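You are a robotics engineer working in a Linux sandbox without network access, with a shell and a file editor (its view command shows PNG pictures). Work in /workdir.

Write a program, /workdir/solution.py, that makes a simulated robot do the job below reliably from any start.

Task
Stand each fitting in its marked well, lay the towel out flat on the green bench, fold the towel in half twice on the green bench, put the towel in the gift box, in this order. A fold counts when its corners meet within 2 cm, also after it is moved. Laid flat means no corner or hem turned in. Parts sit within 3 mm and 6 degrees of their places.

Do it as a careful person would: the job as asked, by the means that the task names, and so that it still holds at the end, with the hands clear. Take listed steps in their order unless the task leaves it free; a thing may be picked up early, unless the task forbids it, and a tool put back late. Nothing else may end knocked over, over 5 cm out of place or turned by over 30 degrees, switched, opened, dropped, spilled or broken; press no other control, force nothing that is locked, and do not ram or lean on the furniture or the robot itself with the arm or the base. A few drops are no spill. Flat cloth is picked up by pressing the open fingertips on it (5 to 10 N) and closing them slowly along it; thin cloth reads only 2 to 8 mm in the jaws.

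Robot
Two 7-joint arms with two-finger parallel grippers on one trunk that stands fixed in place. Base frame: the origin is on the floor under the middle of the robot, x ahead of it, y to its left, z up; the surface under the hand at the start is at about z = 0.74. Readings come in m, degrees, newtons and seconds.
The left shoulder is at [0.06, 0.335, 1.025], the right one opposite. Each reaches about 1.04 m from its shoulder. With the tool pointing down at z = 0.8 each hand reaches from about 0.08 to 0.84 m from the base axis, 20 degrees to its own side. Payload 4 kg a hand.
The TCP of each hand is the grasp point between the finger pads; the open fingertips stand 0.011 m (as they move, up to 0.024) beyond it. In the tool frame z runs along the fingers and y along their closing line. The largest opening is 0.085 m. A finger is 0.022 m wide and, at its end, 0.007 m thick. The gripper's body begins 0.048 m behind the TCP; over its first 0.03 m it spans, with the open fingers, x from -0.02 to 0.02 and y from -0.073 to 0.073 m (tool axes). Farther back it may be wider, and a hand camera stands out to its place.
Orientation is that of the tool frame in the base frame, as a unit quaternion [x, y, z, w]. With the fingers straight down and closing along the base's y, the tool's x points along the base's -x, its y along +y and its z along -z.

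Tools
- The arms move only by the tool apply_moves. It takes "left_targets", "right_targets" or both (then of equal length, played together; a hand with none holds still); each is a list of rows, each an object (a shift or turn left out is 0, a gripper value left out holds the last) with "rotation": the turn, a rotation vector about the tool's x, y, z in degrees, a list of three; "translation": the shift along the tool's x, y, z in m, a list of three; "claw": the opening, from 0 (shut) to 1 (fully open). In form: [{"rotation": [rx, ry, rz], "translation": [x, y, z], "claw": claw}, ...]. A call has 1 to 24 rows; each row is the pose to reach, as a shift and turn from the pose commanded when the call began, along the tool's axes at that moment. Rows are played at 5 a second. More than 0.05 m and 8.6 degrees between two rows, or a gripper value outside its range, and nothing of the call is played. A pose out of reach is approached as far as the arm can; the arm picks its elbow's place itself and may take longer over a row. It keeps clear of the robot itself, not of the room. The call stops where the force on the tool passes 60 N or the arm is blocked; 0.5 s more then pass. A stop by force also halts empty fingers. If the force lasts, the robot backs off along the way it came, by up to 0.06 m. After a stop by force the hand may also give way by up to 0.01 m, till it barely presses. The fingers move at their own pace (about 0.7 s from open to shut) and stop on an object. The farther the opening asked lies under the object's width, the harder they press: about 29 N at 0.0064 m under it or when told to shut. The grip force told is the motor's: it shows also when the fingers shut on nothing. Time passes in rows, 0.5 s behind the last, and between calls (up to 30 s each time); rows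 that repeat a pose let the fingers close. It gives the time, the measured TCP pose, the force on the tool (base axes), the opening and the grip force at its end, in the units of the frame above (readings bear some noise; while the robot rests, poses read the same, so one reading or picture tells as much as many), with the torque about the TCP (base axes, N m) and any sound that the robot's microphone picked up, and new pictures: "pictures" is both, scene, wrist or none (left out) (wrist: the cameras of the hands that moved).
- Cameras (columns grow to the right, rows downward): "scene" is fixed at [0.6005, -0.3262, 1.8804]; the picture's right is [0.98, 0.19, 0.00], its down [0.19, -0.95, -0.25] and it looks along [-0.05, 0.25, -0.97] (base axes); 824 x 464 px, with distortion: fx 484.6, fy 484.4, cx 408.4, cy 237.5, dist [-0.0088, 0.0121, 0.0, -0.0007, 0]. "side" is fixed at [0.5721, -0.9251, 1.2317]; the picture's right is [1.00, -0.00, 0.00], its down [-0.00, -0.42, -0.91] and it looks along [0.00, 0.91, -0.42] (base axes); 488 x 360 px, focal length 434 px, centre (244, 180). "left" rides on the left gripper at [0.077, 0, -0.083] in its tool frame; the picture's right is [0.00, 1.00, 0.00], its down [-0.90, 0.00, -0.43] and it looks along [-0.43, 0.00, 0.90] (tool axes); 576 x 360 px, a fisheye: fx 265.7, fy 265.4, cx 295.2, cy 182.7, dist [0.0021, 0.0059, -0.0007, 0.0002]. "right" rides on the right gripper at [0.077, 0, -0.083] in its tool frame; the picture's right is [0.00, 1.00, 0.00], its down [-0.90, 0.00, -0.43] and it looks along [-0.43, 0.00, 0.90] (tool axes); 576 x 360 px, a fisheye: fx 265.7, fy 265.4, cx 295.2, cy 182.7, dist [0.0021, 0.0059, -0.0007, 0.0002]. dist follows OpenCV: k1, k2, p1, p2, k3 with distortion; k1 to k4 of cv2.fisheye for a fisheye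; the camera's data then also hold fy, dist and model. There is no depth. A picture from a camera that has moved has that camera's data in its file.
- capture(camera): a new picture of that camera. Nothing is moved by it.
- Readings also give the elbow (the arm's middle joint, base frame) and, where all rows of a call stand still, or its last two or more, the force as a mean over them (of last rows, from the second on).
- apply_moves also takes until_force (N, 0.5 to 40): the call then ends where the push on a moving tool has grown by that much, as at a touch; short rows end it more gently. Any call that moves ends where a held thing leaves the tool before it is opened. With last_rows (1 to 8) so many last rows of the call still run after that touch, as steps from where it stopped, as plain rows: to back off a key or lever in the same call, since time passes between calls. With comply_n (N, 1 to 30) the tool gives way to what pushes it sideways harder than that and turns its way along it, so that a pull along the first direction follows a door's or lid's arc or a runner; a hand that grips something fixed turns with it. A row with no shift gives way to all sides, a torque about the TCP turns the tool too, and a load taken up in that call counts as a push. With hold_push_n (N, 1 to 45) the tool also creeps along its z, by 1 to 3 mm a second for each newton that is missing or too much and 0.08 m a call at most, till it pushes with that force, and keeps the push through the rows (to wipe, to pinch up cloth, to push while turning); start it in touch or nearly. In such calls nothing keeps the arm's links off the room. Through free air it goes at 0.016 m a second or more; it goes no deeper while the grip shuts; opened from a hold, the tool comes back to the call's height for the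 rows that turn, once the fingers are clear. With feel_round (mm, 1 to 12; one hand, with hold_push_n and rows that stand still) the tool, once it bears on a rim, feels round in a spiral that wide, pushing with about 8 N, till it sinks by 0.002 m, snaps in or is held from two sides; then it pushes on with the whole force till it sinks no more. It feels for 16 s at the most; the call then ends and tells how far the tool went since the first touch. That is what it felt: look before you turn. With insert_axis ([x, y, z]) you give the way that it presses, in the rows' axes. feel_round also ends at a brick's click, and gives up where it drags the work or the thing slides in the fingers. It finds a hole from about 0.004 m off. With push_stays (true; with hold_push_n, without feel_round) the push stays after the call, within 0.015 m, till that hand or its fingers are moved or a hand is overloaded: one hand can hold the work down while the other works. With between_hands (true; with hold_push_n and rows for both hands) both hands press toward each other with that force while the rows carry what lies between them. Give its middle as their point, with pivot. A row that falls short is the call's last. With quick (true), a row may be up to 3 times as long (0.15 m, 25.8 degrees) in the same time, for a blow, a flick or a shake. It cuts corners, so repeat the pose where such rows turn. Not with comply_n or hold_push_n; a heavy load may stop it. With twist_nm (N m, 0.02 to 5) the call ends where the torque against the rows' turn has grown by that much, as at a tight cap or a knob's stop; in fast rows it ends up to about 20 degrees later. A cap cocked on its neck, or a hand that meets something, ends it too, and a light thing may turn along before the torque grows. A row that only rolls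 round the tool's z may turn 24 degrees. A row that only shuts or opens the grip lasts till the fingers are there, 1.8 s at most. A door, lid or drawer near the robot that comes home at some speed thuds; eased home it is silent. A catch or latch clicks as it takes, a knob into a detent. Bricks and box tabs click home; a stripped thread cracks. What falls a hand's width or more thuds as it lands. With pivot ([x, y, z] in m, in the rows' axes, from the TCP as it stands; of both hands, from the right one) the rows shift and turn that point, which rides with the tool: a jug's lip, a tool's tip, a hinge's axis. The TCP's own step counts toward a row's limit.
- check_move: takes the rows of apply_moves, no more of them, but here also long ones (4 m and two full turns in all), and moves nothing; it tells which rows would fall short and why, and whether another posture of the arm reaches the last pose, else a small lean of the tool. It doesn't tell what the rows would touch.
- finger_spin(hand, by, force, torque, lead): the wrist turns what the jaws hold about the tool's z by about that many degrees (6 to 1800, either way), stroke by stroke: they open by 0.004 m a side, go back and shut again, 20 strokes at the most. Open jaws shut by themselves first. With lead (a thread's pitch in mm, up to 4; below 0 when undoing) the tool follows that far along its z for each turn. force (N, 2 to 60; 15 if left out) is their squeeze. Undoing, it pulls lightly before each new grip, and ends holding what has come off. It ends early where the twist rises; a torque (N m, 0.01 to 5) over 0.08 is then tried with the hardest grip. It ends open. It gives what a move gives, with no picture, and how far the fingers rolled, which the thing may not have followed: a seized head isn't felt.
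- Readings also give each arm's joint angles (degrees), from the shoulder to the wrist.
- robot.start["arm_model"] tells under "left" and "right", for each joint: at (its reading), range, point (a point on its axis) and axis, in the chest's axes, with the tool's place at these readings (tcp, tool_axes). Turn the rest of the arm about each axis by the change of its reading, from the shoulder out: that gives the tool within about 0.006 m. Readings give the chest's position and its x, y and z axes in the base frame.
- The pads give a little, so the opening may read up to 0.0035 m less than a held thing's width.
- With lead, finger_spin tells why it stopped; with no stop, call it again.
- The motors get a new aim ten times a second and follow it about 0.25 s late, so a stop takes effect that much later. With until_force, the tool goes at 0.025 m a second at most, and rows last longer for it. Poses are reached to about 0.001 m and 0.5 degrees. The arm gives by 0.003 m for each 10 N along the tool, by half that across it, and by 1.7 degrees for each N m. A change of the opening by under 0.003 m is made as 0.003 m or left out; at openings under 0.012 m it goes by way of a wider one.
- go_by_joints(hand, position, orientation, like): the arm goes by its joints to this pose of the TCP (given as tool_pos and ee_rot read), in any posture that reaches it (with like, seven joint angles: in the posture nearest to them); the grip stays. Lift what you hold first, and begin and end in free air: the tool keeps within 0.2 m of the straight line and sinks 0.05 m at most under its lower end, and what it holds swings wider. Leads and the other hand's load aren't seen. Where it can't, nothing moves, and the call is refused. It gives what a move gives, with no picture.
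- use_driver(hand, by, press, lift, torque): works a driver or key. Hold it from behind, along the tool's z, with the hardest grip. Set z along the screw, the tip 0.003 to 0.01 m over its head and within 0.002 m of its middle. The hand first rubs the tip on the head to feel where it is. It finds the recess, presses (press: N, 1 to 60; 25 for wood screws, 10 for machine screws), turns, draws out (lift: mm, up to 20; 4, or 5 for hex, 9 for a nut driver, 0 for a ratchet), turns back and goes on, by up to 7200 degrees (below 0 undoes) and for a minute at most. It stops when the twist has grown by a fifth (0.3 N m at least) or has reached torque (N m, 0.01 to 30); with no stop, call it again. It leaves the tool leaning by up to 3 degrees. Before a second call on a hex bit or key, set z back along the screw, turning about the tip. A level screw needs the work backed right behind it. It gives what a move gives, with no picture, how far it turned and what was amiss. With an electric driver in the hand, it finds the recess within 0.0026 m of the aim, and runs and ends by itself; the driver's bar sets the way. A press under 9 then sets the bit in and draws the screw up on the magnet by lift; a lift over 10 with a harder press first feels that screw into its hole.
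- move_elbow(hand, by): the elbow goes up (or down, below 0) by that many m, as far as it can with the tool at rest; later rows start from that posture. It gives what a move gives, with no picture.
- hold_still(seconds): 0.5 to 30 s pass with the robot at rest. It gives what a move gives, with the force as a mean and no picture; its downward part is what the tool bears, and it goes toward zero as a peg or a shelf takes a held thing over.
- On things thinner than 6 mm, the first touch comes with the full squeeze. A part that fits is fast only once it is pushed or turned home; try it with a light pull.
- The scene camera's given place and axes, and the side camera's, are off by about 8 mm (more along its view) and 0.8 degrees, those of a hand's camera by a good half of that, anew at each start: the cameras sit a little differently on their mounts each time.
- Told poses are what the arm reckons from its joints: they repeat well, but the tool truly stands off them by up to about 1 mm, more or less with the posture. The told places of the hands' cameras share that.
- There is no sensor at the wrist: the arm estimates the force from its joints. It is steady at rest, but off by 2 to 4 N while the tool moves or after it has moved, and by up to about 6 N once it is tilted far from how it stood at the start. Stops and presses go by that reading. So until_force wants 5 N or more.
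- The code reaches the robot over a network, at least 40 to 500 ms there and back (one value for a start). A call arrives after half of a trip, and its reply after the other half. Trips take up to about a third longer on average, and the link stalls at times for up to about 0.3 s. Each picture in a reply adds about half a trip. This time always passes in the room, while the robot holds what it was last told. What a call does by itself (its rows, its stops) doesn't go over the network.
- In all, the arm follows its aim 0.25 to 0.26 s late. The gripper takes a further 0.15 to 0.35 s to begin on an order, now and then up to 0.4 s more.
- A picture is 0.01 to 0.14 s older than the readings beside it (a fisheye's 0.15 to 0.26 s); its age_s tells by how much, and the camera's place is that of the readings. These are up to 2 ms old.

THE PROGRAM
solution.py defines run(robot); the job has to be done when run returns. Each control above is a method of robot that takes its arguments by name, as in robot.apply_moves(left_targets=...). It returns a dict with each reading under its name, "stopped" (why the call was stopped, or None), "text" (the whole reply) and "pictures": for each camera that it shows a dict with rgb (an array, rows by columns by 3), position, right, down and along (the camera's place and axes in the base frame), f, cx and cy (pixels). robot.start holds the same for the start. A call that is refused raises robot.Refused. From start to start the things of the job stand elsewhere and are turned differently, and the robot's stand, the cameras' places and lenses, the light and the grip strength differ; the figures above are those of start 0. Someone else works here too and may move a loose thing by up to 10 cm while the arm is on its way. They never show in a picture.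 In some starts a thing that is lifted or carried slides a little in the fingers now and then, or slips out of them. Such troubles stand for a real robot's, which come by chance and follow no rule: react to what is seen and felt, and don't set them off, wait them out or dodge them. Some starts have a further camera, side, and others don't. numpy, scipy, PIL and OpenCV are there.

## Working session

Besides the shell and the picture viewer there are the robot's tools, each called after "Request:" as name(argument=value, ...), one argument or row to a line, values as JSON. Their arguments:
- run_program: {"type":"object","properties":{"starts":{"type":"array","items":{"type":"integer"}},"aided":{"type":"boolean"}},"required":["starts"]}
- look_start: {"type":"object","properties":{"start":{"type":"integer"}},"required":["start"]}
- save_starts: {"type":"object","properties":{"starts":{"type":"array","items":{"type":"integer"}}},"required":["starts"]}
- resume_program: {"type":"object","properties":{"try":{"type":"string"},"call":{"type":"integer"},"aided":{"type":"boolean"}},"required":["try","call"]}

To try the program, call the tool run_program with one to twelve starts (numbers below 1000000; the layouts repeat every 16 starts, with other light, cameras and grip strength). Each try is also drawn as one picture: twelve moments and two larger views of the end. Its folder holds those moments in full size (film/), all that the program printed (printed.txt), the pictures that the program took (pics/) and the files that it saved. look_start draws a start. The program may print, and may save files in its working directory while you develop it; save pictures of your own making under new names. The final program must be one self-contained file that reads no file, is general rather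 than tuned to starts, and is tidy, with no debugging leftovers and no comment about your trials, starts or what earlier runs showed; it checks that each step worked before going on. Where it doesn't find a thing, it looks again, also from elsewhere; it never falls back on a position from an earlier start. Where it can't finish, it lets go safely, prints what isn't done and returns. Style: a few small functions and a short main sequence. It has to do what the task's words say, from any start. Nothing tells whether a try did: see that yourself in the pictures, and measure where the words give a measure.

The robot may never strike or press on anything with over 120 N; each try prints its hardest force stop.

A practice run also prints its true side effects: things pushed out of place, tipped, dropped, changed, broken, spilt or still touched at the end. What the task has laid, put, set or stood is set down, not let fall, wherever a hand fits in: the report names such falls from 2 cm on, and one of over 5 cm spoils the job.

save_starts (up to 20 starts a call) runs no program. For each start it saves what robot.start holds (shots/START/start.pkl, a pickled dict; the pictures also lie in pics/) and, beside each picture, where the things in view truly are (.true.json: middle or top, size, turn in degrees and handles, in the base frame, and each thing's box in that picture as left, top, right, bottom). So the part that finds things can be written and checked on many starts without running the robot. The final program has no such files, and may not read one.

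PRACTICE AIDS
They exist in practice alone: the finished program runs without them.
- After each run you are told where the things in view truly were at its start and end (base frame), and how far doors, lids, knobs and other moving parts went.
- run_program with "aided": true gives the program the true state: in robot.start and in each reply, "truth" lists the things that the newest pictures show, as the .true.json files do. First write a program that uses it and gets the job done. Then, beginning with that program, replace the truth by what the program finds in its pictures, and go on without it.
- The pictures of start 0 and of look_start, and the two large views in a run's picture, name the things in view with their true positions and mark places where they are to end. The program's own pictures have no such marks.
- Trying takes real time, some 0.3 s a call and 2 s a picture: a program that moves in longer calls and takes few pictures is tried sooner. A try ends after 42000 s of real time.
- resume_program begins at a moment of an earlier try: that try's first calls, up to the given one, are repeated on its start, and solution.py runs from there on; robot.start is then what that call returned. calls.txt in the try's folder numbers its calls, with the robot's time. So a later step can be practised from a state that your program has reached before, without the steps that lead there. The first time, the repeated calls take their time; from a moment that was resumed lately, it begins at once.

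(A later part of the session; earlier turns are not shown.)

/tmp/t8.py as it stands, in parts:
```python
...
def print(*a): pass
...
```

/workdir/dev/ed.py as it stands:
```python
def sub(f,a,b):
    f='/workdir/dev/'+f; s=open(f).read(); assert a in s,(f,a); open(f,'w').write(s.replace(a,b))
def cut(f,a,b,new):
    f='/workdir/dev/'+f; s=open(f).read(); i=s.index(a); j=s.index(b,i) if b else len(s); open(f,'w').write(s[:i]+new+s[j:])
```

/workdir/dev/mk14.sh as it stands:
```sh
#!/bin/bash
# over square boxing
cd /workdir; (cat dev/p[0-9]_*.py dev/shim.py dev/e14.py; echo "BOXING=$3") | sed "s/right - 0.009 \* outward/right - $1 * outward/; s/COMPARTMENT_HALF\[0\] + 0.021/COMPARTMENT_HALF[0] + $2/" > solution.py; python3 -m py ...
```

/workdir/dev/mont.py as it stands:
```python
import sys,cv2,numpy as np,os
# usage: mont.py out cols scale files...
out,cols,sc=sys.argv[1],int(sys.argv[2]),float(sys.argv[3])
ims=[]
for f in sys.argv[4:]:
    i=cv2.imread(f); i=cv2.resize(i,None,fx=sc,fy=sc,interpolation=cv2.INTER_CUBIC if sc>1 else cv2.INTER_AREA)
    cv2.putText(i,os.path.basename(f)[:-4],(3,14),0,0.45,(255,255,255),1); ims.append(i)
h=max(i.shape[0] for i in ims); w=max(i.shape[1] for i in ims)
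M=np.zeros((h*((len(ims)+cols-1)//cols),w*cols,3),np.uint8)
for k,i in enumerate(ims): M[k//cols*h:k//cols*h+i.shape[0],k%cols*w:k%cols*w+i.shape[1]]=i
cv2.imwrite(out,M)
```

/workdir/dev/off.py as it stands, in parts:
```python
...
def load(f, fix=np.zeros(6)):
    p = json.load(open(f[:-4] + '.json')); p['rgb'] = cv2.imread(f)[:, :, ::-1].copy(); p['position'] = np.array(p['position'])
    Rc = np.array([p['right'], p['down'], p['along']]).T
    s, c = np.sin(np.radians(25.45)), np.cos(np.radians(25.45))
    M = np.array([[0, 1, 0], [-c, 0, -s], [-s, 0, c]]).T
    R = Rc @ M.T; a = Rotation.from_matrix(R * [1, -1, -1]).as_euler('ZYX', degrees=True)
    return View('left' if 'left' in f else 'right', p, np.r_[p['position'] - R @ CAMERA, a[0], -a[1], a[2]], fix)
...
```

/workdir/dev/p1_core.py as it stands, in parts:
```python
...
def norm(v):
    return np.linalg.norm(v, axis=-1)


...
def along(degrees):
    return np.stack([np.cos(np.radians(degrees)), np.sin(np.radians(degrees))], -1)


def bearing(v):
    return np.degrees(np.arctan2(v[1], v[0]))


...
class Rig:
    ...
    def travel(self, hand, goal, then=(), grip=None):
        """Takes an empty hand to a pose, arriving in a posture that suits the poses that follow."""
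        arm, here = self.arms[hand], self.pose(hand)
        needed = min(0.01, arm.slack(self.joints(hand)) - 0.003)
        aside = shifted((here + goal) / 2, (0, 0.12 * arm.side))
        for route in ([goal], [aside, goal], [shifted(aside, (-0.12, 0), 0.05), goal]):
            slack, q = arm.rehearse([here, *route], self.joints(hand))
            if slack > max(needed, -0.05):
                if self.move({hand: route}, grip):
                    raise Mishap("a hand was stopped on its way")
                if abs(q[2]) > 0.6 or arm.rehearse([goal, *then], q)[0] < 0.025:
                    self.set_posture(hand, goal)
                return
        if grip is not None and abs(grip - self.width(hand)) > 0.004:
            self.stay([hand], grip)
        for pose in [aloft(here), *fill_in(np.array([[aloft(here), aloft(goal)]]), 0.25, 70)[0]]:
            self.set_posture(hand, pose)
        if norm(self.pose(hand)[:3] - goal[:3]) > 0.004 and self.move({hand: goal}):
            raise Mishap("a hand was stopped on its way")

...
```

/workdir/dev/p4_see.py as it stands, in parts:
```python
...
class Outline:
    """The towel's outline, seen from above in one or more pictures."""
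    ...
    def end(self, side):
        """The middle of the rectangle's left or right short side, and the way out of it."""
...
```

```bash
cd /workdir; cat > /tmp/h6.py <<'E'
import glob,pickle,re,numpy as np,collections
out=[]
for d in glob.glob('/workdir/runs/022_*'):
    L=dict(pickle.load(open(d+'/log.pkl','rb'))); prev=None
    for l in open(d+'/log.txt'):
        m=re.match(r'(\d+) \S+ (\S+) ([LR]) (\S+) (\S+) (\S+)',l)
        if m and m[2].startswith('travel'):
            h='left' if m[3]=='L' else 'right'; q=L[int(m[1])][h+'_joint angles']
            out.append((abs(q[2]),m[2],d[-2:],m[1],h,m[6]))
print(len(out),[sum(o[0]>t for o in out) for t in (35,45,57,70,90)])
print(collections.Counter((o[1],o[4]) for o in out if o[0]>57))
E
python3 /tmp/h6.py; sed -n 1,80p /tmp/t8.py
```

```text
841 [103, 70, 39, 17, 2]
Counter({('travel<look_at', 'right'): 18, ('travel<look_at', 'left'): 12, ('travel<park', 'right'): 6, ('travel<pinch', 'left'): 2, ('travel<park', 'left'): 1})
exec(open('/workdir/dev/mock.py').read())
def print(*a): pass
def show(*a): pass
class Fake(Outline):
    def __init__(s,pts,bench):
        s.grid=Grid(bench[0]-.02,bench[1],.0015); m=np.zeros(s.grid.xy.shape[:2],np.uint8)
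        cv2.fillPoly(m,[np.round((np.array(pts)-s.grid.low)/s.grid.cell).astype(np.int32)[:,::-1]],1); s.mask=m>0; s.area=s.mask.sum()*s.grid.cell**2; s.bare=np.ones_like(s.mask); s.line=s.trace()
def rect(c,a,b,ang=0): return c+np.array([[-a,-b],[a,-b],[a,b],[-a,b]])/2@along(np.array([ang,ang+90]))
import traceback
_scan=scan
def scan(rig,hand,site,centre,distance=.42):
    for sh in (0,-.3*distance): rig.look_at(hand,centre+(sh,0),distance)
    return NEXT()
def stage(name,f):
    m.worst=(9,''); t=m.t
    try: f()
    except Mishap as e: builtins.print('  MISHAP',name,e,[f.name for f in traceback.extract_tb(e.__traceback__)][2:]); recover(rig,site)
    builtins.print('  ',name,'t %.0f'%(m.t-t),'%.3f %s'%m.worst)
if __name__=='__main__':
  for cx,cy in BENCHES:
    m,rig,site=mockrig(cx,cy); builtins.print(cx,cy); B=m.bench
    for L in (.17,.27,.36,.46):
        hanging_tips=lambda v,u: [(v.position,rig.tip('left')+(.01,-.02,-L-.02))]
        def NEXT():
            g=rig.tip('right')[:2]; return Fake([g,g+(0,.45),g+.37*along(124)],B)
        stage('heap%.2f'%L,lambda:(survey_towel(rig,site),spread_heap(rig,site,Fake(rect(site.middle+(.05,0),.15,.15,20),B),0)))
    for ang in (-15,15):
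        NEXT=lambda:Fake(rect(site.middle,.27,.4,ang)+np.array([[0,1],[0,0],[0,0],[0,-1]])*ang*.0007,B)
        stage('edge',lambda:spread_by_edge(rig,site,*long_edge(survey_towel(rig,site))))
    NEXT=lambda:Fake(rect(site.middle,.27,.4,5),B)
    stage('fold1',lambda:fold_lengthwise(rig,site,survey_towel(rig,site)))
    NEXT=lambda:Fake(rect(site.middle+(.06,-.11),.4,.135,3),B)
    stage('fold2',lambda:fold_across(rig,site,survey_towel(rig,site)))
    NEXT=lambda:Fake(rect(site.middle-(.02,.11),.2,.135,5),B)
    stage('box',lambda:(lambda o:(box_towel(rig,site,o),rig.park('left'),scan(rig,'right',site,site.box[:2],.33),rig.park('right')))(survey_towel(rig,site)))
```

```bash
cd /workdir; python3 - <<'E'
import sys; sys.path.insert(0,'/workdir/dev')
from ed import *
sub('p1_core.py','            if slack > max(needed, -0.05):\n','            if slack > max(needed, -0.05) and abs(q[2]) < 1.0:\n')
E
for k in 0 1 2 3 4; do python3 /tmp/t9.py $k hefu; done 2>&1 | cut -c1-200 | awk '/MISHAP|jump|^0\.|Error|Trace/ || ($4+0<0.017 && $2=="t") || /^      /'; bash dev/mk14.sh 0.009 0.021 1
```

```text
0.485 0.02
    lay<lay_between 0.006 jump8 ('l', [-6, 32, -9, 64, 5, 66, -107]) ('r', [21, 30, -12, 84, 7, 20, -27])
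   W t 51 0.006 lay<lay_between
  MISHAP fold1 the towel is out of reach ['fold_lengthwise', 'fold_over', 'scoop', 'pinch_pose']
      right 0.029 [103.  35.] 8
      right 0.027 [-53.  25.] 8
      right 0.029 [103.  35.] 8
      right 0.027 [-53.  25.] 8
      right 0.045 [133.  25.] 7
      right 0.026 [-23.  15.] 7
      right 0.029 [103.  35.] 8
      right 0.026 [-23.  15.] 8
0.485 0.12
    lay<lay_between 0.007 jump7 ('l', [-16, 34, -11, 60, 6, 69, -97]) ('r', [24, 36, -18, 81, 14, 12, -34])
   W t 53 0.007 lay<lay_between
  MISHAP fold1 the towel is out of reach ['fold_lengthwise', 'fold_over', 'scoop', 'pinch_pose']
      right 0.029 [127.  25.] 8
      right 0.022 [22. 15.] 8
   upright t 27 0.015 set_upright<<lambda>
      right 0.029 [127.  25.] 8
      right 0.022 [52. 25.] 8
      right 0.029 [127.  25.] 7
      right 0.028 [22. 15.] 7
      right 0.029 [127.  25.] 8
      right 0.028 [22. 15.] 8
0.56 0.07
    lay<lay_between 0.009 jump7 ('l', [-10, 41, -10, 45, 7, 85, -103]) ('r', [28, 44, -12, 47, 9, 60, -34])
   W t 47 0.009 lay<lay_between
      right 0.022 [80. 45.] 8
      right 0.027 [12. 25.] 8
    set_upright<<lambda> 0.009 jump16 ('r', [-25, 68, -54, 71, 42, 40, 25])
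   upright t 22 0.009 set_upright<<lambda>
      right 0.022 [80. 45.] 8
      right 0.027 [12. 25.] 8
      right 0.061 [110.  25.] 7
      right 0.027 [12. 25.] 7
      right 0.022 [80. 45.] 8
      right 0.027 [12. 25.] 8
0.635 0.02
    lay<lay_between 0.009 jump7 ('l', [-4, 46, -8, 36, 6, 89, -107]) ('r', [24, 43, -11, 49, 8, 59, -30])
   W t 54 0.009 lay<lay_between
      right 0.037 [68. 25.] 8
      right 0.037 [ 5. 25.] 8
      right 0.036 [68. 25.] 8
      right 0.036 [ 5. 25.] 8
      right 0.031 [-52.  15.] 7
      right 0.074 [ 5. 25.] 7
      right 0.031 [-52.  15.] 8
      right 0.074 [ 5. 25.] 8
0.635 0.12
    lay<lay_between 0.009 jump7 ('l', [-14, 49, -18, 31, 14, 91, -100]) ('r', [29, 45, -11, 51, 7, 46, -32])
   W t 48 0.009 lay<lay_between
      right 0.057 [83. 35.] 8
      right 0.048 [16. 35.] 8
      right 0.036 [83. 25.] 8
      right 0.036 [16. 25.] 8
      right 0.032 [53. 15.] 7
      right 0.087 [16. 25.] 7
      right 0.032 [53. 15.] 8
      right 0.086 [16. 25.] 8
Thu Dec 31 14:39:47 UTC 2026
```

Request:
resume_program(
  try="022_start72",
  call=203,
  aided=true,
)

```text
start 72: the program ran to its end; ended at 597 s after 59 calls; force stops 0; side effects: none; picture: runs/023_start72/film.png
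truly, at the start (base frame, m): bath plug middle [0.648, 0.031, 0.757], turned -93.0 degrees; drain strainer middle [0.557, -0.078, 0.758], turned -97.0 degrees; suction hook middle [0.65, -0.161, 0.759], turned 119.0 degrees; suction hook middle [0.652, -0.375, 0.759], turned -91.0 degrees; towel middle [0.391, 0.192, 0.764], its own corners [[0.339, 0.301, 0.752], [0.401, 0.225, 0.743], [0.519, 0.104, 0.751], [0.382, 0.27, 0.767]], 22% lying open; green bench top [0.485, 0.02, 0.74], turned -90.0 degrees; gift box top [0.345, -0.158, 0.744], turned -90.0 degrees; gift box middle [0.345, -0.195, 0.757], turned -90.0 degrees
truly, at the end (base frame, m): bath plug middle [0.252, -0.289, 0.761], turned -20.0 degrees; drain strainer middle [0.312, -0.289, 0.762], turned -23.0 degrees; suction hook middle [0.371, -0.288, 0.763], turned 171.0 degrees; suction hook middle [0.43, -0.288, 0.763], turned -107.0 degrees; towel middle [0.321, -0.152, 0.756], its own corners [[0.232, -0.22, 0.753], [0.238, -0.223, 0.749], [0.244, -0.224, 0.774], [0.226, -0.206, 0.747]], 26% lying open; green bench top [0.485, 0.02, 0.74], turned -90.0 degrees; gift box top [0.345, -0.158, 0.744], turned -90.0 degrees; gift box middle [0.345, -0.195, 0.757], turned -90.0 degrees
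```

```bash
cd /workdir; ls runs | tail -3; python3 /tmp/g1.py runs/023_start72; cut -c1-170 runs/023_start72/log.txt
```

```text
022_start72
022_start73
023_start72
runs/023_start72 flat len near 393 far 392 wid r 265 l 273 skew -4 -3
    f1 over r  -1 l   1  out r   2 l  -9  z [ 7. 13. 13.  3.] moved [[14.0, 1.0], [0.0, 0.0]]
    fold2  lat   0 -17  -1  len   2  25 -11  z  0  6  3 16 max 39
    laid   lat  -2 -19   0  len   6  32  -3  z  0  5  0 21 max 40
    end    lat  -3 -17   1  len   6  12  -6  z  2  6  0 27 max 25
RESUME /workdir/runs/022_start72/fold1.pkl 0.03199999999999989
      T [[.339 .301 .752] [.401 .225 .743] [.519 .104 .751] [.382 .27 .767]] 0.22 0.804
STATE fit 91
      T [[.403 -.022 .743] [.668 -.018 .751] [.669 .374 .743] [.396 .371 .744]] 0.99 0.751
STATE flat 185
      T [[.681 -.019 .753] [.682 -.017 .747] [.669 .374 .743] [.67 .365 .753]] 0.51 0.761
205 481s(3) travel<look_at L 0.4343 0.2102 1.0517 h-18 t25 r-0 w85.1 F-1,-2,-0  
      T [[.681 -.019 .753] [.682 -.017 .747] [.669 .374 .743] [.67 .365 .753]] 0.51 0.761
206 482s(4) look<look_at L 0.4338 0.2097 1.0520 h-18 t25 r-0 w85.1 F-1,-2,-1  PIC
207 484s(3) travel<look_at L 0.3601 0.1918 1.0568 h-26 t15 r0 w85.1 F2,-0,-1  
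208 485s(3) look<look_at L 0.3604 0.1921 1.0568 h-26 t15 r0 w85.1 F2,0,-0  PIC
OUTLINE area 0.501 c [0.6054 0.1762] ang 2 size [0.1336 0.3965] [([0.547, -0.026], 84, 1), ([0.684, -0.021], 87, 1), ([0.673, 0.371], 94, 1), ([0.537, 0.38], 83, 1)]
209 0s(3) _scene<survey_towel  PIC
210 0s(2) _scene  PIC
STATE fold1 210
211 490s(6) travel<pinch L 0.6048 0.3553 0.8730 h1 t-0 r-6 w60.4 F-0,-1,-0  
212 492s(4) pinch<scoop L 0.6050 0.3542 0.7983 h2 t0 r-6 w60.4 F-0,-1,-1  
213 495s(12) pinch<scoop L 0.6046 0.3543 0.7629 h2 t0 r-6 w60.4 F0,0,1 !10 (left hand): the force on the tool changed by as much as  
214 498s(26) pinch<scoop L 0.6076 0.3324 0.7702 h2 t1 r-10 w8.7 F-2,3,12  
      T [[.681 -.012 .753] [.681 -.01 .747] [.665 .354 .759] [.667 .342 .775]] 0.47 0.779
215 500s(14) pinch<scoop L 0.6071 0.3252 0.7748 h1 t-0 r-0 w7.6 F-1,-1,7  
      T [[.681 -.012 .753] [.681 -.01 .747] [.662 .351 .764] [.666 .337 .776]] 0.47 0.785
216 506s(50) carry<fold_over L 0.6139 0.0343 0.7910 h1 t-1 r0 w7.2 F-1,1,1  
      T [[.679 -.014 .752] [.68 -.012 .747] [.676 .051 .774] [.675 .019 .793]] 0.25 0.802
217 507s(14) carry<fold_over L 0.6147 0.0284 0.7852 h1 t-1 r0 w7.2 F0,0,3  
      T [[.679 -.018 .752] [.679 -.017 .746] [.675 .048 .772] [.675 .013 .79]] 0.25 0.797
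218 508s(17) fold_over<fold_across L 0.6147 0.0287 0.7840 h1 t-1 r0 w40.1 F1,-1,1  
      T [[.679 -.017 .752] [.68 -.015 .746] [.678 .007 .778] [.67 -.003 .799]] 0.25 0.8
219 512s(21) fold_over<fold_across L 0.6158 -0.0308 0.8548 h1 t-1 r0 w40.1 F-0,1,-1  
      T [[.68 -.017 .752] [.68 -.015 .746] [.679 -.004 .762] [.663 -.04 .749]] 0.27 0.78
220 515s(7) travel<look_at L 0.4356 0.2113 1.0514 h-19 t25 r-0 w85.1 F0,-2,-0  
221 516s(4) look<look_at L 0.4355 0.2103 1.0506 h-19 t25 r-0 w85.1 F0,-2,0  PIC
222 518s(5) travel<look_at L 0.3602 0.1925 1.0583 h-26 t15 r0 w85.1 F1,-1,-1  
223 519s(4) look<look_at L 0.3606 0.1928 1.0580 h-25 t15 r0 w85.1 F1,-0,-1  PIC
OUTLINE area 0.275 c [0.6145 0.0734] ang 0 size [0.144  0.2062] [([0.547, -0.02], 101, 1), ([0.658, -0.039], 121, 0), ([0.687, 0.178], 92, 1), ([0.541, 0.171], 94, 1)]
224 0s(3) _scene<survey_towel  PIC
225 0s(3) _scene  PIC
STATE fold2 225
226 522s(5) travel<park L 0.3402 0.3599 1.1030 h-0 t0 r-0 w85.1 F-0,-1,-2  
227 525s(5) go_by_joints<set_posture L 0.3397 0.3604 1.1025 h0 t0 r-0 w85.1 F-0,-1,-2  
228 527s(5) travel<look_at R 0.2942 -0.2195 0.9920 h26 t25 r-0 w84.7 F0,-3,1  
229 528s(4) look<look_at R 0.2951 -0.2197 0.9920 h26 t25 r-0 w84.7 F0,-4,1  PIC
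BOX [ 0.345  -0.1945 -0.0812]
230 532s(8) travel<pinch R 0.6138 -0.0005 0.8730 h0 t-0 r9 w80.0 F1,-4,1  
231 534s(4) pinch<scoop R 0.6156 -0.0047 0.7978 h0 t0 r9 w80.0 F-1,-4,3  
232 537s(16) pinch<scoop R 0.6167 -0.0030 0.7602 h0 t0 r9 w80.0 F-1,-5,4 !10 (right hand): the force on the tool changed by as much as 
      T [[.681 -.016 .752] [.681 -.014 .746] [.68 -.002 .761] [.664 -.038 .749]] 0.27 0.78
233 540s(45) pinch<scoop R 0.6196 0.0259 0.7726 h-0 t0 r19 w16.3 F-2,-5,12  
      T [[.675 .001 .768] [.667 -.009 .752] [.678 .047 .794] [.657 -.003 .757]] 0.23 0.797
234 542s(18) pinch<scoop R 0.6178 0.0356 0.7787 h0 t-0 r1 w15.6 F3,-2,7  
      T [[.673 .009 .78] [.666 -.004 .768] [.672 .067 .794] [.654 .003 .771]] 0.22 0.804
235 547s(73) carry<lay R 0.5036 -0.1558 0.9599 h-90 t1 r-0 w13.7 F2,-2,0  
      T [[.481 -.216 .953] [.459 -.202 .936] [.536 -.215 .968] [.474 -.193 .948]] 0.07 0.98
236 549s(18) carry<lay R 0.5033 -0.1558 0.9609 h-90 t1 r-0 w13.7 F1,-2,1  
      T [[.482 -.216 .953] [.459 -.203 .936] [.537 -.215 .969] [.474 -.193 .948]] 0.07 0.981
237 553s(70) carry<lay R 0.3069 -0.1545 0.7864 h-90 t6 r-8 w14.1 F3,-0,6  
      T [[.282 -.214 .788] [.268 -.213 .758] [.331 -.215 .8] [.275 -.191 .781]] 0.22 0.808
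238 0s(10) snap<box_towel  PIC
      T [[.283 -.214 .788] [.268 -.213 .758] [.331 -.215 .8] [.275 -.191 .78]] 0.22 0.808
239 0s(14) snap<box_towel  PIC
      T [[.282 -.214 .788] [.268 -.213 .758] [.331 -.215 .8] [.275 -.191 .78]] 0.22 0.808
240 556s(31) box_towel R 0.2805 -0.1549 0.7845 h-90 t6 r-8 w65.5 F0,-4,-0  
      T [[.262 -.223 .754] [.268 -.225 .749] [.272 -.224 .77] [.237 -.204 .774]] 0.26 0.779
241 558s(11) lift<box_towel R 0.2803 -0.1548 0.8745 h-90 t6 r-8 w65.5 F1,-2,-1  
      T [[.262 -.223 .754] [.268 -.225 .749] [.271 -.225 .77] [.236 -.206 .749]] 0.27 0.778
242 562s(8) travel<look_at R 0.2960 -0.2178 0.9919 h26 t25 r-0 w85.1 F-0,-2,-1  
243 565s(6) go_by_joints<set_posture R 0.2953 -0.2186 0.9927 h26 t25 r-0 w85.1 F0,-1,0  
244 566s(4) look<look_at R 0.2952 -0.2186 0.9928 h26 t25 r-0 w85.1 F0,-1,0  PIC
BOX [ 0.345  -0.1945 -0.0812]
245 568s(3) travel<look_at R 0.3324 -0.2007 0.9676 h26 t15 r-0 w85.1 F-2,-4,-2  
246 569s(4) look<look_at R 0.3322 -0.2008 0.9675 h26 t15 r0 w85.1 F-2,-4,-1  PIC
247 571s(4) travel<look_at R 0.2337 -0.2032 0.9678 h36 t15 r0 w85.1 F3,-4,2  
248 572s(4) look<look_at R 0.2346 -0.2032 0.9678 h36 t15 r-0 w85.1 F1,-3,1  PIC
OUTLINE area 0.280 c [ 0.349  -0.1498] ang -89 size [0.1419 0.209 ] [([0.273, -0.226], 140, 0), ([0.46, -0.215], 87, 1), ([0.44, -0.075], 103, 1), ([0.243, -0.077], 85, 1
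249 0s(3) _scene<settle_in_box  PIC
250 0s(2) _scene<settle_in_box  PIC
LAID
251 576s(6) travel<square_up R 0.3846 -0.1613 0.8617 h0 t-0 r0 w70.5 F0,-1,-2  
252 578s(3) square_up<settle_in_box R 0.3856 -0.1608 0.8093 h0 t0 r0 w70.5 F-1,-3,1  
253 581s(21) square_up<settle_in_box R 0.3851 -0.1612 0.7746 h-0 t0 r0 w70.9 F-0,-2,5 !12 (right hand): the force on the tool changed by as much as 
      T [[.262 -.223 .754] [.268 -.225 .749] [.272 -.226 .769] [.236 -.206 .75]] 0.27 0.779
254 584s(41) square_up<settle_in_box R 0.3545 -0.1611 0.7756 h-0 t0 r-0 w70.9 F3,-4,4  
      T [[.233 -.221 .753] [.239 -.223 .749] [.245 -.224 .774] [.226 -.206 .747]] 0.26 0.779
255 586s(16) lift<square_up R 0.3535 -0.1618 0.8539 h-0 t0 r-0 w70.5 F-2,-3,-0  
      T [[.232 -.22 .753] [.238 -.223 .749] [.244 -.224 .774] [.226 -.206 .747]] 0.26 0.779
256 588s(5) travel<look_at R 0.2941 -0.2195 0.9914 h26 t25 r-0 w85.1 F-0,-2,1  
257 590s(4) look<look_at R 0.2946 -0.2196 0.9913 h26 t25 r0 w85.1 F0,-2,1  PIC
BOX [ 0.345  -0.1945 -0.0812]
258 591s(4) travel<look_at R 0.3327 -0.2002 0.9682 h26 t15 r0 w85.1 F0,-3,0  
259 593s(4) look<look_at R 0.3322 -0.2004 0.9683 h26 t15 r0 w85.1 F0,-2,0  PIC
260 594s(4) travel<look_at R 0.2340 -0.2030 0.9675 h37 t15 r-0 w85.1 F0,-3,-2  
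261 596s(3) look<look_at R 0.2345 -0.2028 0.9674 h37 t15 r0 w85.1 F0,-3,-2  PIC
OUTLINE area 0.269 c [ 0.3235 -0.1491] ang -90 size [0.1438 0.198 ] [([0.231, -0.223], 85, 0), ([0.43, -0.214], 87, 1), ([0.417, -0.074], 91, 1), ([0.221, -0.075], 81, 1)
262 0s(3) _scene<settle_in_box  PIC
RESULT True
```

```bash
cd /workdir; sed -n '/^STATE fold1/,/^STATE fold2/p' runs/022_start72/log.txt | cut -c1-170; ls runs/023_start72/v runs/023_start72/film; python3 dev/mont.py /tmp/o.png 2 1.3 runs/023_start72/v/221_left.png runs/023_start72/v/223_left.png runs/022_start72/v/21[46]_left.png
```

```text
STATE fold1 203
204 481s(8) travel<pinch L 0.6044 0.3561 0.8735 h2 t-0 r-6 w60.4 F0,0,-1  
205 483s(4) pinch<scoop L 0.6043 0.3557 0.7970 h2 t0 r-6 w60.4 F1,0,1  
206 486s(14) pinch<scoop L 0.6046 0.3551 0.7631 h2 t0 r-6 w60.4 F0,0,2 !10 (left hand): the force on the tool changed by as much as  
207 490s(42) pinch<scoop L 0.6083 0.3326 0.7696 h2 t0 r-9 w9.1 F-0,3,12  
      T [[.681 -.012 .753] [.681 -.01 .747] [.662 .357 .763] [.666 .342 .777]] 0.47 0.779
208 491s(16) pinch<scoop L 0.6069 0.3256 0.7750 h2 t-0 r-0 w7.6 F-0,-2,7  
      T [[.681 -.012 .753] [.681 -.01 .747] [.658 .354 .771] [.665 .335 .785]] 0.47 0.786
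209 497s(87) carry<fold_over L 0.6144 0.0406 0.7869 h2 t-0 r0 w7.2 F-1,-0,0  
      T [[.681 -.02 .752] [.681 -.019 .747] [.674 .06 .779] [.676 .032 .798]] 0.26 0.798
210 498s(15) carry<fold_over L 0.6146 0.0388 0.7857 h2 t-0 r0 w7.2 F-0,-0,1  
      T [[.68 -.021 .752] [.681 -.02 .747] [.673 .059 .778] [.676 .03 .797]] 0.26 0.797
211 499s(21) fold_over<fold_across L 0.6143 0.0392 0.7846 h2 t-0 r0 w40.5 F-1,-1,0  
      T [[.68 -.021 .752] [.681 -.019 .747] [.678 .022 .786] [.676 .011 .789]] 0.26 0.793
212 503s(26) fold_over<fold_across L 0.6163 -0.0206 0.8553 h2 t-0 r0 w40.5 F-0,0,-1  
      T [[.681 -.021 .752] [.681 -.019 .746] [.68 .005 .764] [.677 -.01 .757]] 0.26 0.779
213 506s(7) travel<look_at L 0.4353 0.1958 1.0524 h-21 t25 r0 w85.1 F0,-2,-1  
214 507s(5) look<look_at L 0.4354 0.1957 1.0524 h-21 t25 r-0 w85.1 F1,-2,-1  PIC
215 508s(4) travel<look_at L 0.3601 0.1769 1.0577 h-28 t15 r-0 w85.1 F0,-1,-1  
216 510s(4) look<look_at L 0.3606 0.1771 1.0574 h-28 t15 r-0 w85.1 F0,-1,-0  PIC
OUTLINE area 0.269 c [0.6149 0.0775] ang 0 size [0.1447 0.198 ] [([0.548, -0.024], 89, 1), ([0.683, -0.024], 92, 1), ([0.692, 0.181], 81, 1), ([0.541, 0.176], 90, 1)]
217 0s(4) _scene<survey_towel  PIC
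218 0s(3) _scene<fold_and_box  PIC
STATE fold2 218
runs/023_start72/film:
00_0s.png
01_37s.png
02_72s.png
03_106s.png
04_153s.png
05_216s.png
06_276s.png
07_385s.png
08_486s.png
09_520s.png
10_573s.png
11_597s.png

runs/023_start72/v:
206_left.json
206_left.png
208_left.json
208_left.png
209_scene.json
209_scene.png
210_scene.json
210_scene.png
221_left.json
221_left.png
223_left.json
223_left.png
224_scene.json
224_scene.png
225_scene.json
225_scene.png
229_right.json
229_right.png
238_scene.json
238_scene.png
239_side.json
239_side.png
244_right.json
244_right.png
246_right.json
246_right.png
248_right.json
248_right.png
249_scene.json
249_scene.png
250_scene.json
250_scene.png
257_right.json
257_right.png
259_right.json
259_right.png
261_right.json
261_right.png
262_scene.json
262_scene.png
```

View /tmp/o.png

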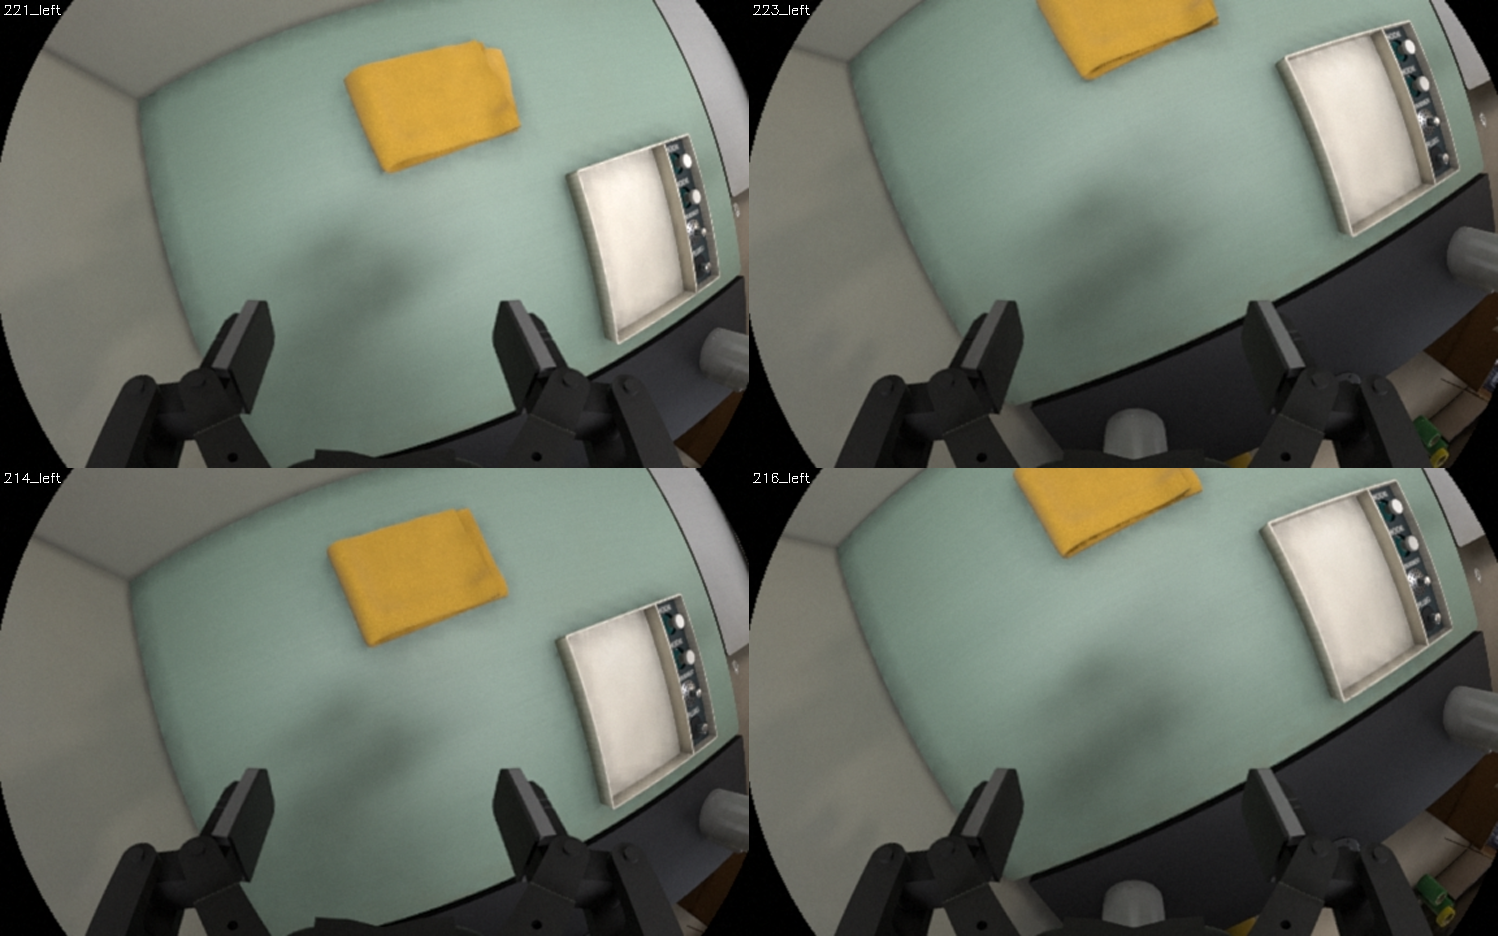

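```bash
cd /workdir; cat > /tmp/h7.py <<'E'
import sys,re,numpy as np,glob,os
def T(l): return np.array([float(x) for x in re.findall(r'-?\d*\.\d+|-?\d+\.',l.split(']]')[0])]).reshape(4,3)
rows=[]
for d in sys.argv[1:]:
    if not os.path.exists(d+'/log.txt'): continue
    last=None; st={}; rec=[]; on=False
    for l in open(d+'/log.txt'):
        if l.startswith('      T'):
            last=T(l)
            if on and rec: rec[-1][1]=last
        elif l.startswith('STATE'):
            k=l.split()[1]; st[k]=last
            if k=='fold1': on=True; rec=[]
            if k=='fold2' and on and 'flat' in st:
                on=False
                f=st['flat']; near=np.argsort(f[:,0])[:2]; far=np.argsort(f[:,0])[2:]
                two,three=near[np.argsort(f[near,1])]; b,t=far[np.argsort(f[far,1])]
                try:
                    P=[r for r in rec if 'pinch<scoop' in r[0]]; C=[r for r in rec if 'carry<fold_over' in r[0]]; F=[r for r in rec if 'fold_over<' in r[0]]
                    g=st['fold1']; h=st['fold2']
                    def hand(r): p=r[0].split(); return np.array([float(x) for x in p[4:7]]), float(re.search(r' w([\d.]+)',r[0])[1])
                    (p0,op),(p1,w1),(p2,w2)=hand(P[1]),hand(P[-1]),hand(C[-1])
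                    s=P[-1][1]; c=C[-1][1]; o=F[0][1]
                    rows.append((w2,'%s%s op%2.0f w%4.1f/%4.1f | t-hand %2.0f 3-t %3.0f z0 %3.0f Fz %2s| scoop dy t%3.0f 3%3.0f z t%3.0f 3%3.0f bdy %2.0f| hand-b %3.0f  t(%3.0f,%2.0f) 3(%3.0f,%2.0f) | open t(%3.0f,%2.0f) 3(%3.0f,%2.0f)| 2:%3.0f 3:%3.0f t:%3.0f'%(d[-11:-8],d[-3:],op,w1,w2,(g[t,1]-p0[1])*1e3,(g[three,1]-g[t,1])*1e3,(p0[2]-.74)*1e3,P[-2][0].split()[11].split(',')[-1],
                      *((s-g)[[t,three],1]*1e3),*((s[[t,three],2]-.74)*1e3),(s-g)[b,1]*1e3,(p2[1]-c[b,1])*1e3,*[v*1e3 for q in (c,o) for i in (t,three) for v in (p2[1]-q[i,1],q[i,2]-.74)],*((h[b,1]-h[[two,three,t],1])*1e3))))
                except Exception as e: print(d,e)
        elif on and re.match(r'\d+ ',l): rec.append([l,last])
for _,r in (rows if '-u' in sys.argv else sorted(rows)): print(r)
E
python3 /tmp/h7.py runs/01[6-9]_* runs/02*
```

```text
021t60 op61 w 6.8/ 6.8 | t-hand 20 3-t -10 z0  22 Fz 11| scoop dy t -7 3-16 z t 22 3 43 bdy  8| hand-b  54  t(-27,33) 3( 12,50) | open t( 17,45) 3( 31,37)| 2: -1 3:-15 t:-21
021t57 op60 w 7.2/ 7.2 | t-hand 20 3-t -13 z0  23 Fz 13| scoop dy t-12 3-10 z t  9 3 35 bdy  8| hand-b  48  t(-25,26) 3(  9,58) | open t( 16,52) 3( 30,49)| 2:  8 3:  2 t: -8
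022t72 op60 w 7.6/ 7.2 | t-hand 19 3-t  -9 z0  23 Fz 12| scoop dy t-20 3-30 z t 31 3 45 bdy  7| hand-b  59  t(-20,38) 3(  9,57) | open t( 17,46) 3( 28,49)| 2:  2 3: -9 t:-24
023t72 op60 w 7.6/ 7.2 | t-hand 20 3-t  -9 z0  23 Fz 12| scoop dy t-23 3-28 z t 24 3 36 bdy  7| hand-b  45  t(-20,32) 3( 15,50) | open t( 21,38) 3( 31,59)| 2:  2 3: 25 t:-11
021t61 op60 w 7.6/ 7.3 | t-hand 20 3-t -13 z0  22 Fz 13| scoop dy t-10 3-14 z t 11 3 39 bdy  6| hand-b  56  t(-25,29) 3( 20,54) | open t( 25,47) 3( 37,41)| 2:  9 3: -7 t:-14
022t71 op60 w 8.2/ 7.5 | t-hand 16 3-t  -8 z0  22 Fz 12| scoop dy t-19 3-30 z t 22 3 46 bdy  6| hand-b  61  t(-11,30) 3( 10,53) | open t( 13,47) 3( 29,46)| 2: -2 3:-13 t:-25
021t55 op60 w 8.0/ 7.6 | t-hand 18 3-t -15 z0  23 Fz 12| scoop dy t-24 3-25 z t 29 3 45 bdy 10| hand-b  47  t(-14,42) 3( 18,55) | open t( 21,44) 3( 37,38)| 2:  6 3:  0 t: -9
021t62 op60 w 7.2/ 7.6 | t-hand 20 3-t -11 z0  22 Fz 14| scoop dy t-24 3-21 z t 34 3 52 bdy  4| hand-b  53  t(-20,36) 3( -6,48) | open t(  5,50) 3( 31,46)| 2:  5 3:  2 t: -7
022t68 op60 w 8.4/ 7.6 | t-hand 25 3-t -15 z0  22 Fz 11| scoop dy t-18 3-18 z t  3 3 35 bdy  5| hand-b  55  t(-27,25) 3( 15,42) | open t(  7,52) 3( 34,21)| 2:  1 3:-20 t:-20
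022t67 op60 w 8.4/ 7.7 | t-hand 21 3-t  -9 z0  22 Fz 12| scoop dy t-32 3-34 z t 32 3 43 bdy  4| hand-b  61  t(-20,48) 3( -6,50) | open t( 27,38) 3( 36,43)| 2: -4 3: -5 t:-22
022t63 op60 w 8.0/ 8.0 | t-hand 22 3-t  -1 z0  23 Fz 10| scoop dy t-14 3-19 z t  3 3 28 bdy  6| hand-b  62  t(-31,29) 3(-20,39) | open t(-19,26) 3(  2,56)| 2: -4 3:  3 t:-16
022t65 op60 w 8.0/ 8.0 | t-hand 16 3-t -13 z0  22 Fz 10| scoop dy t -7 3-29 z t  3 3 37 bdy  7| hand-b  66  t(-37,26) 3(  3,44) | open t( -9,25) 3( 14,44)| 2:-14 3: -4 t: -8
022t70 op60 w 8.3/ 8.3 | t-hand 22 3-t -11 z0  22 Fz 10| scoop dy t-24 3-15 z t  3 3 16 bdy  6| hand-b  58  t(-28,25) 3(-23,35) | open t(-19,29) 3(  2,51)| 2:  2 3:  7 t: -6
021t52 op60 w 8.4/ 8.4 | t-hand 23 3-t  -9 z0  22 Fz 11| scoop dy t-28 3-10 z t  3 3 18 bdy  7| hand-b  52  t(-25,26) 3(-20,34) | open t(-22,25) 3( -4,51)| 2:  4 3:  8 t: -1
022t64 op60 w 8.4/ 8.4 | t-hand 22 3-t -11 z0  22 Fz 10| scoop dy t-20 3-10 z t 16 3 30 bdy  8| hand-b  47  t(-21,25) 3(-14,35) | open t(  5,48) 3( 16,47)| 2:  7 3:  8 t: -5
022t66 op60 w 8.0/ 8.4 | t-hand 23 3-t  -7 z0  22 Fz 10| scoop dy t-20 3-18 z t 10 3 17 bdy  8| hand-b  54  t(-30,35) 3(-22,39) | open t(-22,27) 3(  7,54)| 2:  1 3:  5 t: -3
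022t68 op60 w 8.4/ 8.4 | t-hand 17 3-t  -5 z0  22 Fz  9| scoop dy t-14 3-11 z t 11 3 27 bdy  8| hand-b  53  t(-28,28) 3(-26,45) | open t(  8,55) 3( 20,56)| 2:  4 3: 11 t: -2
022t69 op60 w 8.4/ 8.4 | t-hand 23 3-t -12 z0  23 Fz 13| scoop dy t-20 3 -4 z t 13 3 27 bdy  7| hand-b  50  t(-23,26) 3( -6,56) | open t( -2,50) 3( 17,53)| 2:  3 3:  1 t:-13
021t53 op60 w10.4/ 9.2 | t-hand 23 3-t -18 z0  23 Fz  8| scoop dy t-24 3-18 z t 23 3 32 bdy  5| hand-b  48  t(-19,30) 3( 12,48) | open t( 26,43) 3( 36,34)| 2: 10 3: -6 t: -9
022t73 op60 w12.0/11.6 | t-hand 19 3-t  -7 z0  23 Fz 10| scoop dy t-15 3-23 z t 31 3 43 bdy  4| hand-b  57  t(-24,41) 3( -9,51) | open t( 21,38) 3( 32,40)| 2: -4 3:-13 t:-29
```

```bash
cd /workdir; cat > /tmp/h8.py <<'E'
exec(open('/workdir/dev/off.py').read())
import re
def T(l): return np.array([float(x) for x in re.findall(r'-?\d*\.\d+|-?\d+\.',l.split(']]')[0])]).reshape(4,3)
rows=[]
for d in sys.argv[1:]:
    if not os.path.exists(d+'/fold1.pkl'): continue
    S=pickle.load(open(d+'/fold1.pkl','rb')); b=S['bench']; last=None; pics=[]; st={}; hands=[]
    for l in open(d+'/log.txt'):
        if l.startswith('      T'): last=T(l)
        if 'PIC' in l and 'look' in l: pics.append(int(l.split()[0]))
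        if 'fold1' in st and re.match(r'\d+ \S+ (carry<fold_over|pinch<scoop)',l): hands.append((np.array([float(x) for x in l.split()[4:6]]),float(re.search(r' w([\d.]+)',l)[1]),l.split()[2]))
        if l.startswith('STATE'):
            k=l.split()[1]; st[k]=last,pics[-2:]
            if k=='flat': st={k:st[k]}
            if k=='fold1': hands=[]
            if k=='fold2' and hands:
                f=st['flat'][0]; near=np.argsort(f[:,0])[:2]; far=np.argsort(f[:,0])[2:]
                two,three=near[np.argsort(f[near,1])]; bb,t=far[np.argsort(f[far,1])]; ids=[bb,two,three,t]
                V=[load(glob.glob(d+'/v/%03d_*t.png'%n)[0],S['fix']['left']) for n in st['fold1'][1]]; o=Outline(V,b)
                (L,ow),(R,_)=o.end(1),o.end(-1); ac=along(bearing(ow)-90)
                g=st['fold1'][0][ids,:2]; h=st['fold2'][0][ids,:2]
                def prof(E,w):
                    a,out=(o.line-E)@ac,(o.line-E)@w
                    return [np.median(out[(out>-.04)&(np.abs(a-x)<.008)])*1e3 for x in (-.052,.052)]
                pl,pr=prof(L,ow),prof(R,-ow)
                tl=[(g[i]-L)@ow*1e3 for i in (2,3)]; tr=[(g[i]-R)@-ow*1e3 for i in (0,1)]
                pick=[x for x in hands if 'pinch' in x[2]][-1]; put=hands[-1]
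                din=(L-pick[0])@ow*1e3; dout=(put[0]-R)@ow*1e3
                ln=(h-R)@-ow*1e3; lat=(h-R)@ac*1e3
                mode=int(not 7.85<put[1]<8.8)
                print(d[-11:-8],d[-2:],'w%.1f len %.0f'%(put[1],norm(L-R)*1e3),'pL %2.0f %2.0f pR %2.0f %2.0f'%(*pl,*pr),'L(3,t) %3.0f %2.0f R(b,2) %2.0f %2.0f'%(*tl,*tr),'in %.0f out %.0f'%(din,dout),'after %3.0f %3.0f %3.0f %3.0f'%tuple(ln),'flap3 %.0f flapt %.0f'%(ln[2]+dout,ln[3]+dout),'lat %3.0f %3.0f %3.0f'%tuple(lat[1:]-lat[0]))
                rows.append([mode,*pl,*pr,*tl,*tr,din,dout,*ln,norm(L-R)*1e3-395])
pickle.dump(np.array(rows),open('/tmp/rows.pkl','wb'))
E
python3 /tmp/h8.py runs/021* runs/022* runs/023* | sort -k3
```

```text
022 73 w11.6 len 390 pL  5 -3 pR  3 -1 L(3,t) -10 -4 R(b,2)  2 -1 in 48 out 57 after   3  -1 -10 -26 flap3 47 flapt 32 lat   2  -4   4
021 60 w6.8 len 392 pL  6 -3 pR  4  1 L(3,t) -13 -3 R(b,2)  1 -1 in 49 out 59 after  -2  -3 -17 -23 flap3 42 flapt 36 lat  -9  -2  -5
022 72 w7.2 len 395 pL  4 -4 pR  1  2 L(3,t) -12 -3 R(b,2) -1  1 in 50 out 59 after   1   3  -8 -23 flap3 51 flapt 36 lat  -0  -4  -0
023 72 w7.2 len 396 pL  4 -3 pR  1  2 L(3,t) -12 -3 R(b,2) -2 -0 in 50 out 50 after  -4  -2  20 -15 flap3 70 flapt 34 lat  -0 -18  -1
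021 57 w7.2 len 402 pL  5  1 pR -1  2 L(3,t) -10  3 R(b,2) -9  1 in 48 out 57 after -11  -2  -9 -18 flap3 48 flapt 38 lat  -6  -4  -4
021 61 w7.3 len 401 pL  4  1 pR -1  4 L(3,t) -10  3 R(b,2) -7  4 in 49 out 58 after  -4   5 -11 -18 flap3 47 flapt 40 lat -10  -6  -6
022 71 w7.5 len 391 pL  5 -3 pR  5 -1 L(3,t) -11 -3 R(b,2)  1 -2 in 49 out 59 after   4   2  -9 -21 flap3 49 flapt 37 lat   5  -1  -3
021 62 w7.6 len 394 pL  7 -1 pR  4  1 L(3,t)  -9  1 R(b,2) -8 -3 in 49 out 58 after  -8  -3  -6 -15 flap3 52 flapt 43 lat  -4  -4  -7
022 68 w7.6 len 395 pL  3  1 pR  3  3 L(3,t) -10  3 R(b,2) -1  1 in 49 out 58 after  -1   1 -21 -21 flap3 37 flapt 38 lat   8 -10  -1
021 55 w7.6 len 398 pL  3 -1 pR  1  2 L(3,t) -17 -1 R(b,2) -4  3 in 48 out 56 after  -8  -2  -8 -18 flap3 48 flapt 39 lat  -7  -9 -12
022 67 w7.7 len 390 pL  4 -3 pR  5 -1 L(3,t)  -9 -0 R(b,2)  1 -3 in 50 out 59 after  -0  -4  -5 -22 flap3 54 flapt 37 lat   7  -4  -0
022 65 w8.0 len 391 pL  6 -0 pR  8  1 L(3,t) -12  3 R(b,2)  4 -12 in 48 out 57 after   3 -12  -0  -6 flap3 57 flapt 51 lat  10 -13  11
022 63 w8.0 len 392 pL  5 -1 pR  4  0 L(3,t)  -4 -3 R(b,2)  2 -1 in 49 out 58 after   9   6  12  -6 flap3 71 flapt 52 lat   7  -0   7
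022 70 w8.3 len 396 pL  7  0 pR -3  1 L(3,t)  -9  2 R(b,2) -2  0 in 49 out 59 after  -1   1   6  -7 flap3 65 flapt 52 lat  -2  -8  -8
022 66 w8.4 len 396 pL  5 -2 pR  4  1 L(3,t)  -6  1 R(b,2) -3 -3 in 48 out 58 after   0   1   5  -3 flap3 62 flapt 54 lat   2  -4  -8
022 69 w8.4 len 398 pL  6 -0 pR  2  2 L(3,t) -11  1 R(b,2) -4 -1 in 49 out 58 after  -6  -3  -5 -19 flap3 53 flapt 39 lat   1  -1  -6
022 68 w8.4 len 399 pL  2 -0 pR -1  1 L(3,t)  -3  2 R(b,2) -5 -2 in 49 out 59 after -10  -6   1 -12 flap3 60 flapt 47 lat   1  -4  -1
021 52 w8.4 len 399 pL  4  0 pR  3 -1 L(3,t)  -7  2 R(b,2) -8 -2 in 49 out 58 after  -2   2   6  -3 flap3 64 flapt 55 lat -18  -6  -8
022 64 w8.4 len 402 pL  7  0 pR -1  1 L(3,t)  -8  2 R(b,2) -8 -1 in 49 out 58 after -11  -4  -3 -16 flap3 55 flapt 42 lat   1  -4  -6
021 53 w9.2 len 399 pL  5 -0 pR  2  2 L(3,t) -14  4 R(b,2) -11 -0 in 49 out 59 after -12  -2 -18 -21 flap3 41 flapt 38 lat  -5  -2 -13
```

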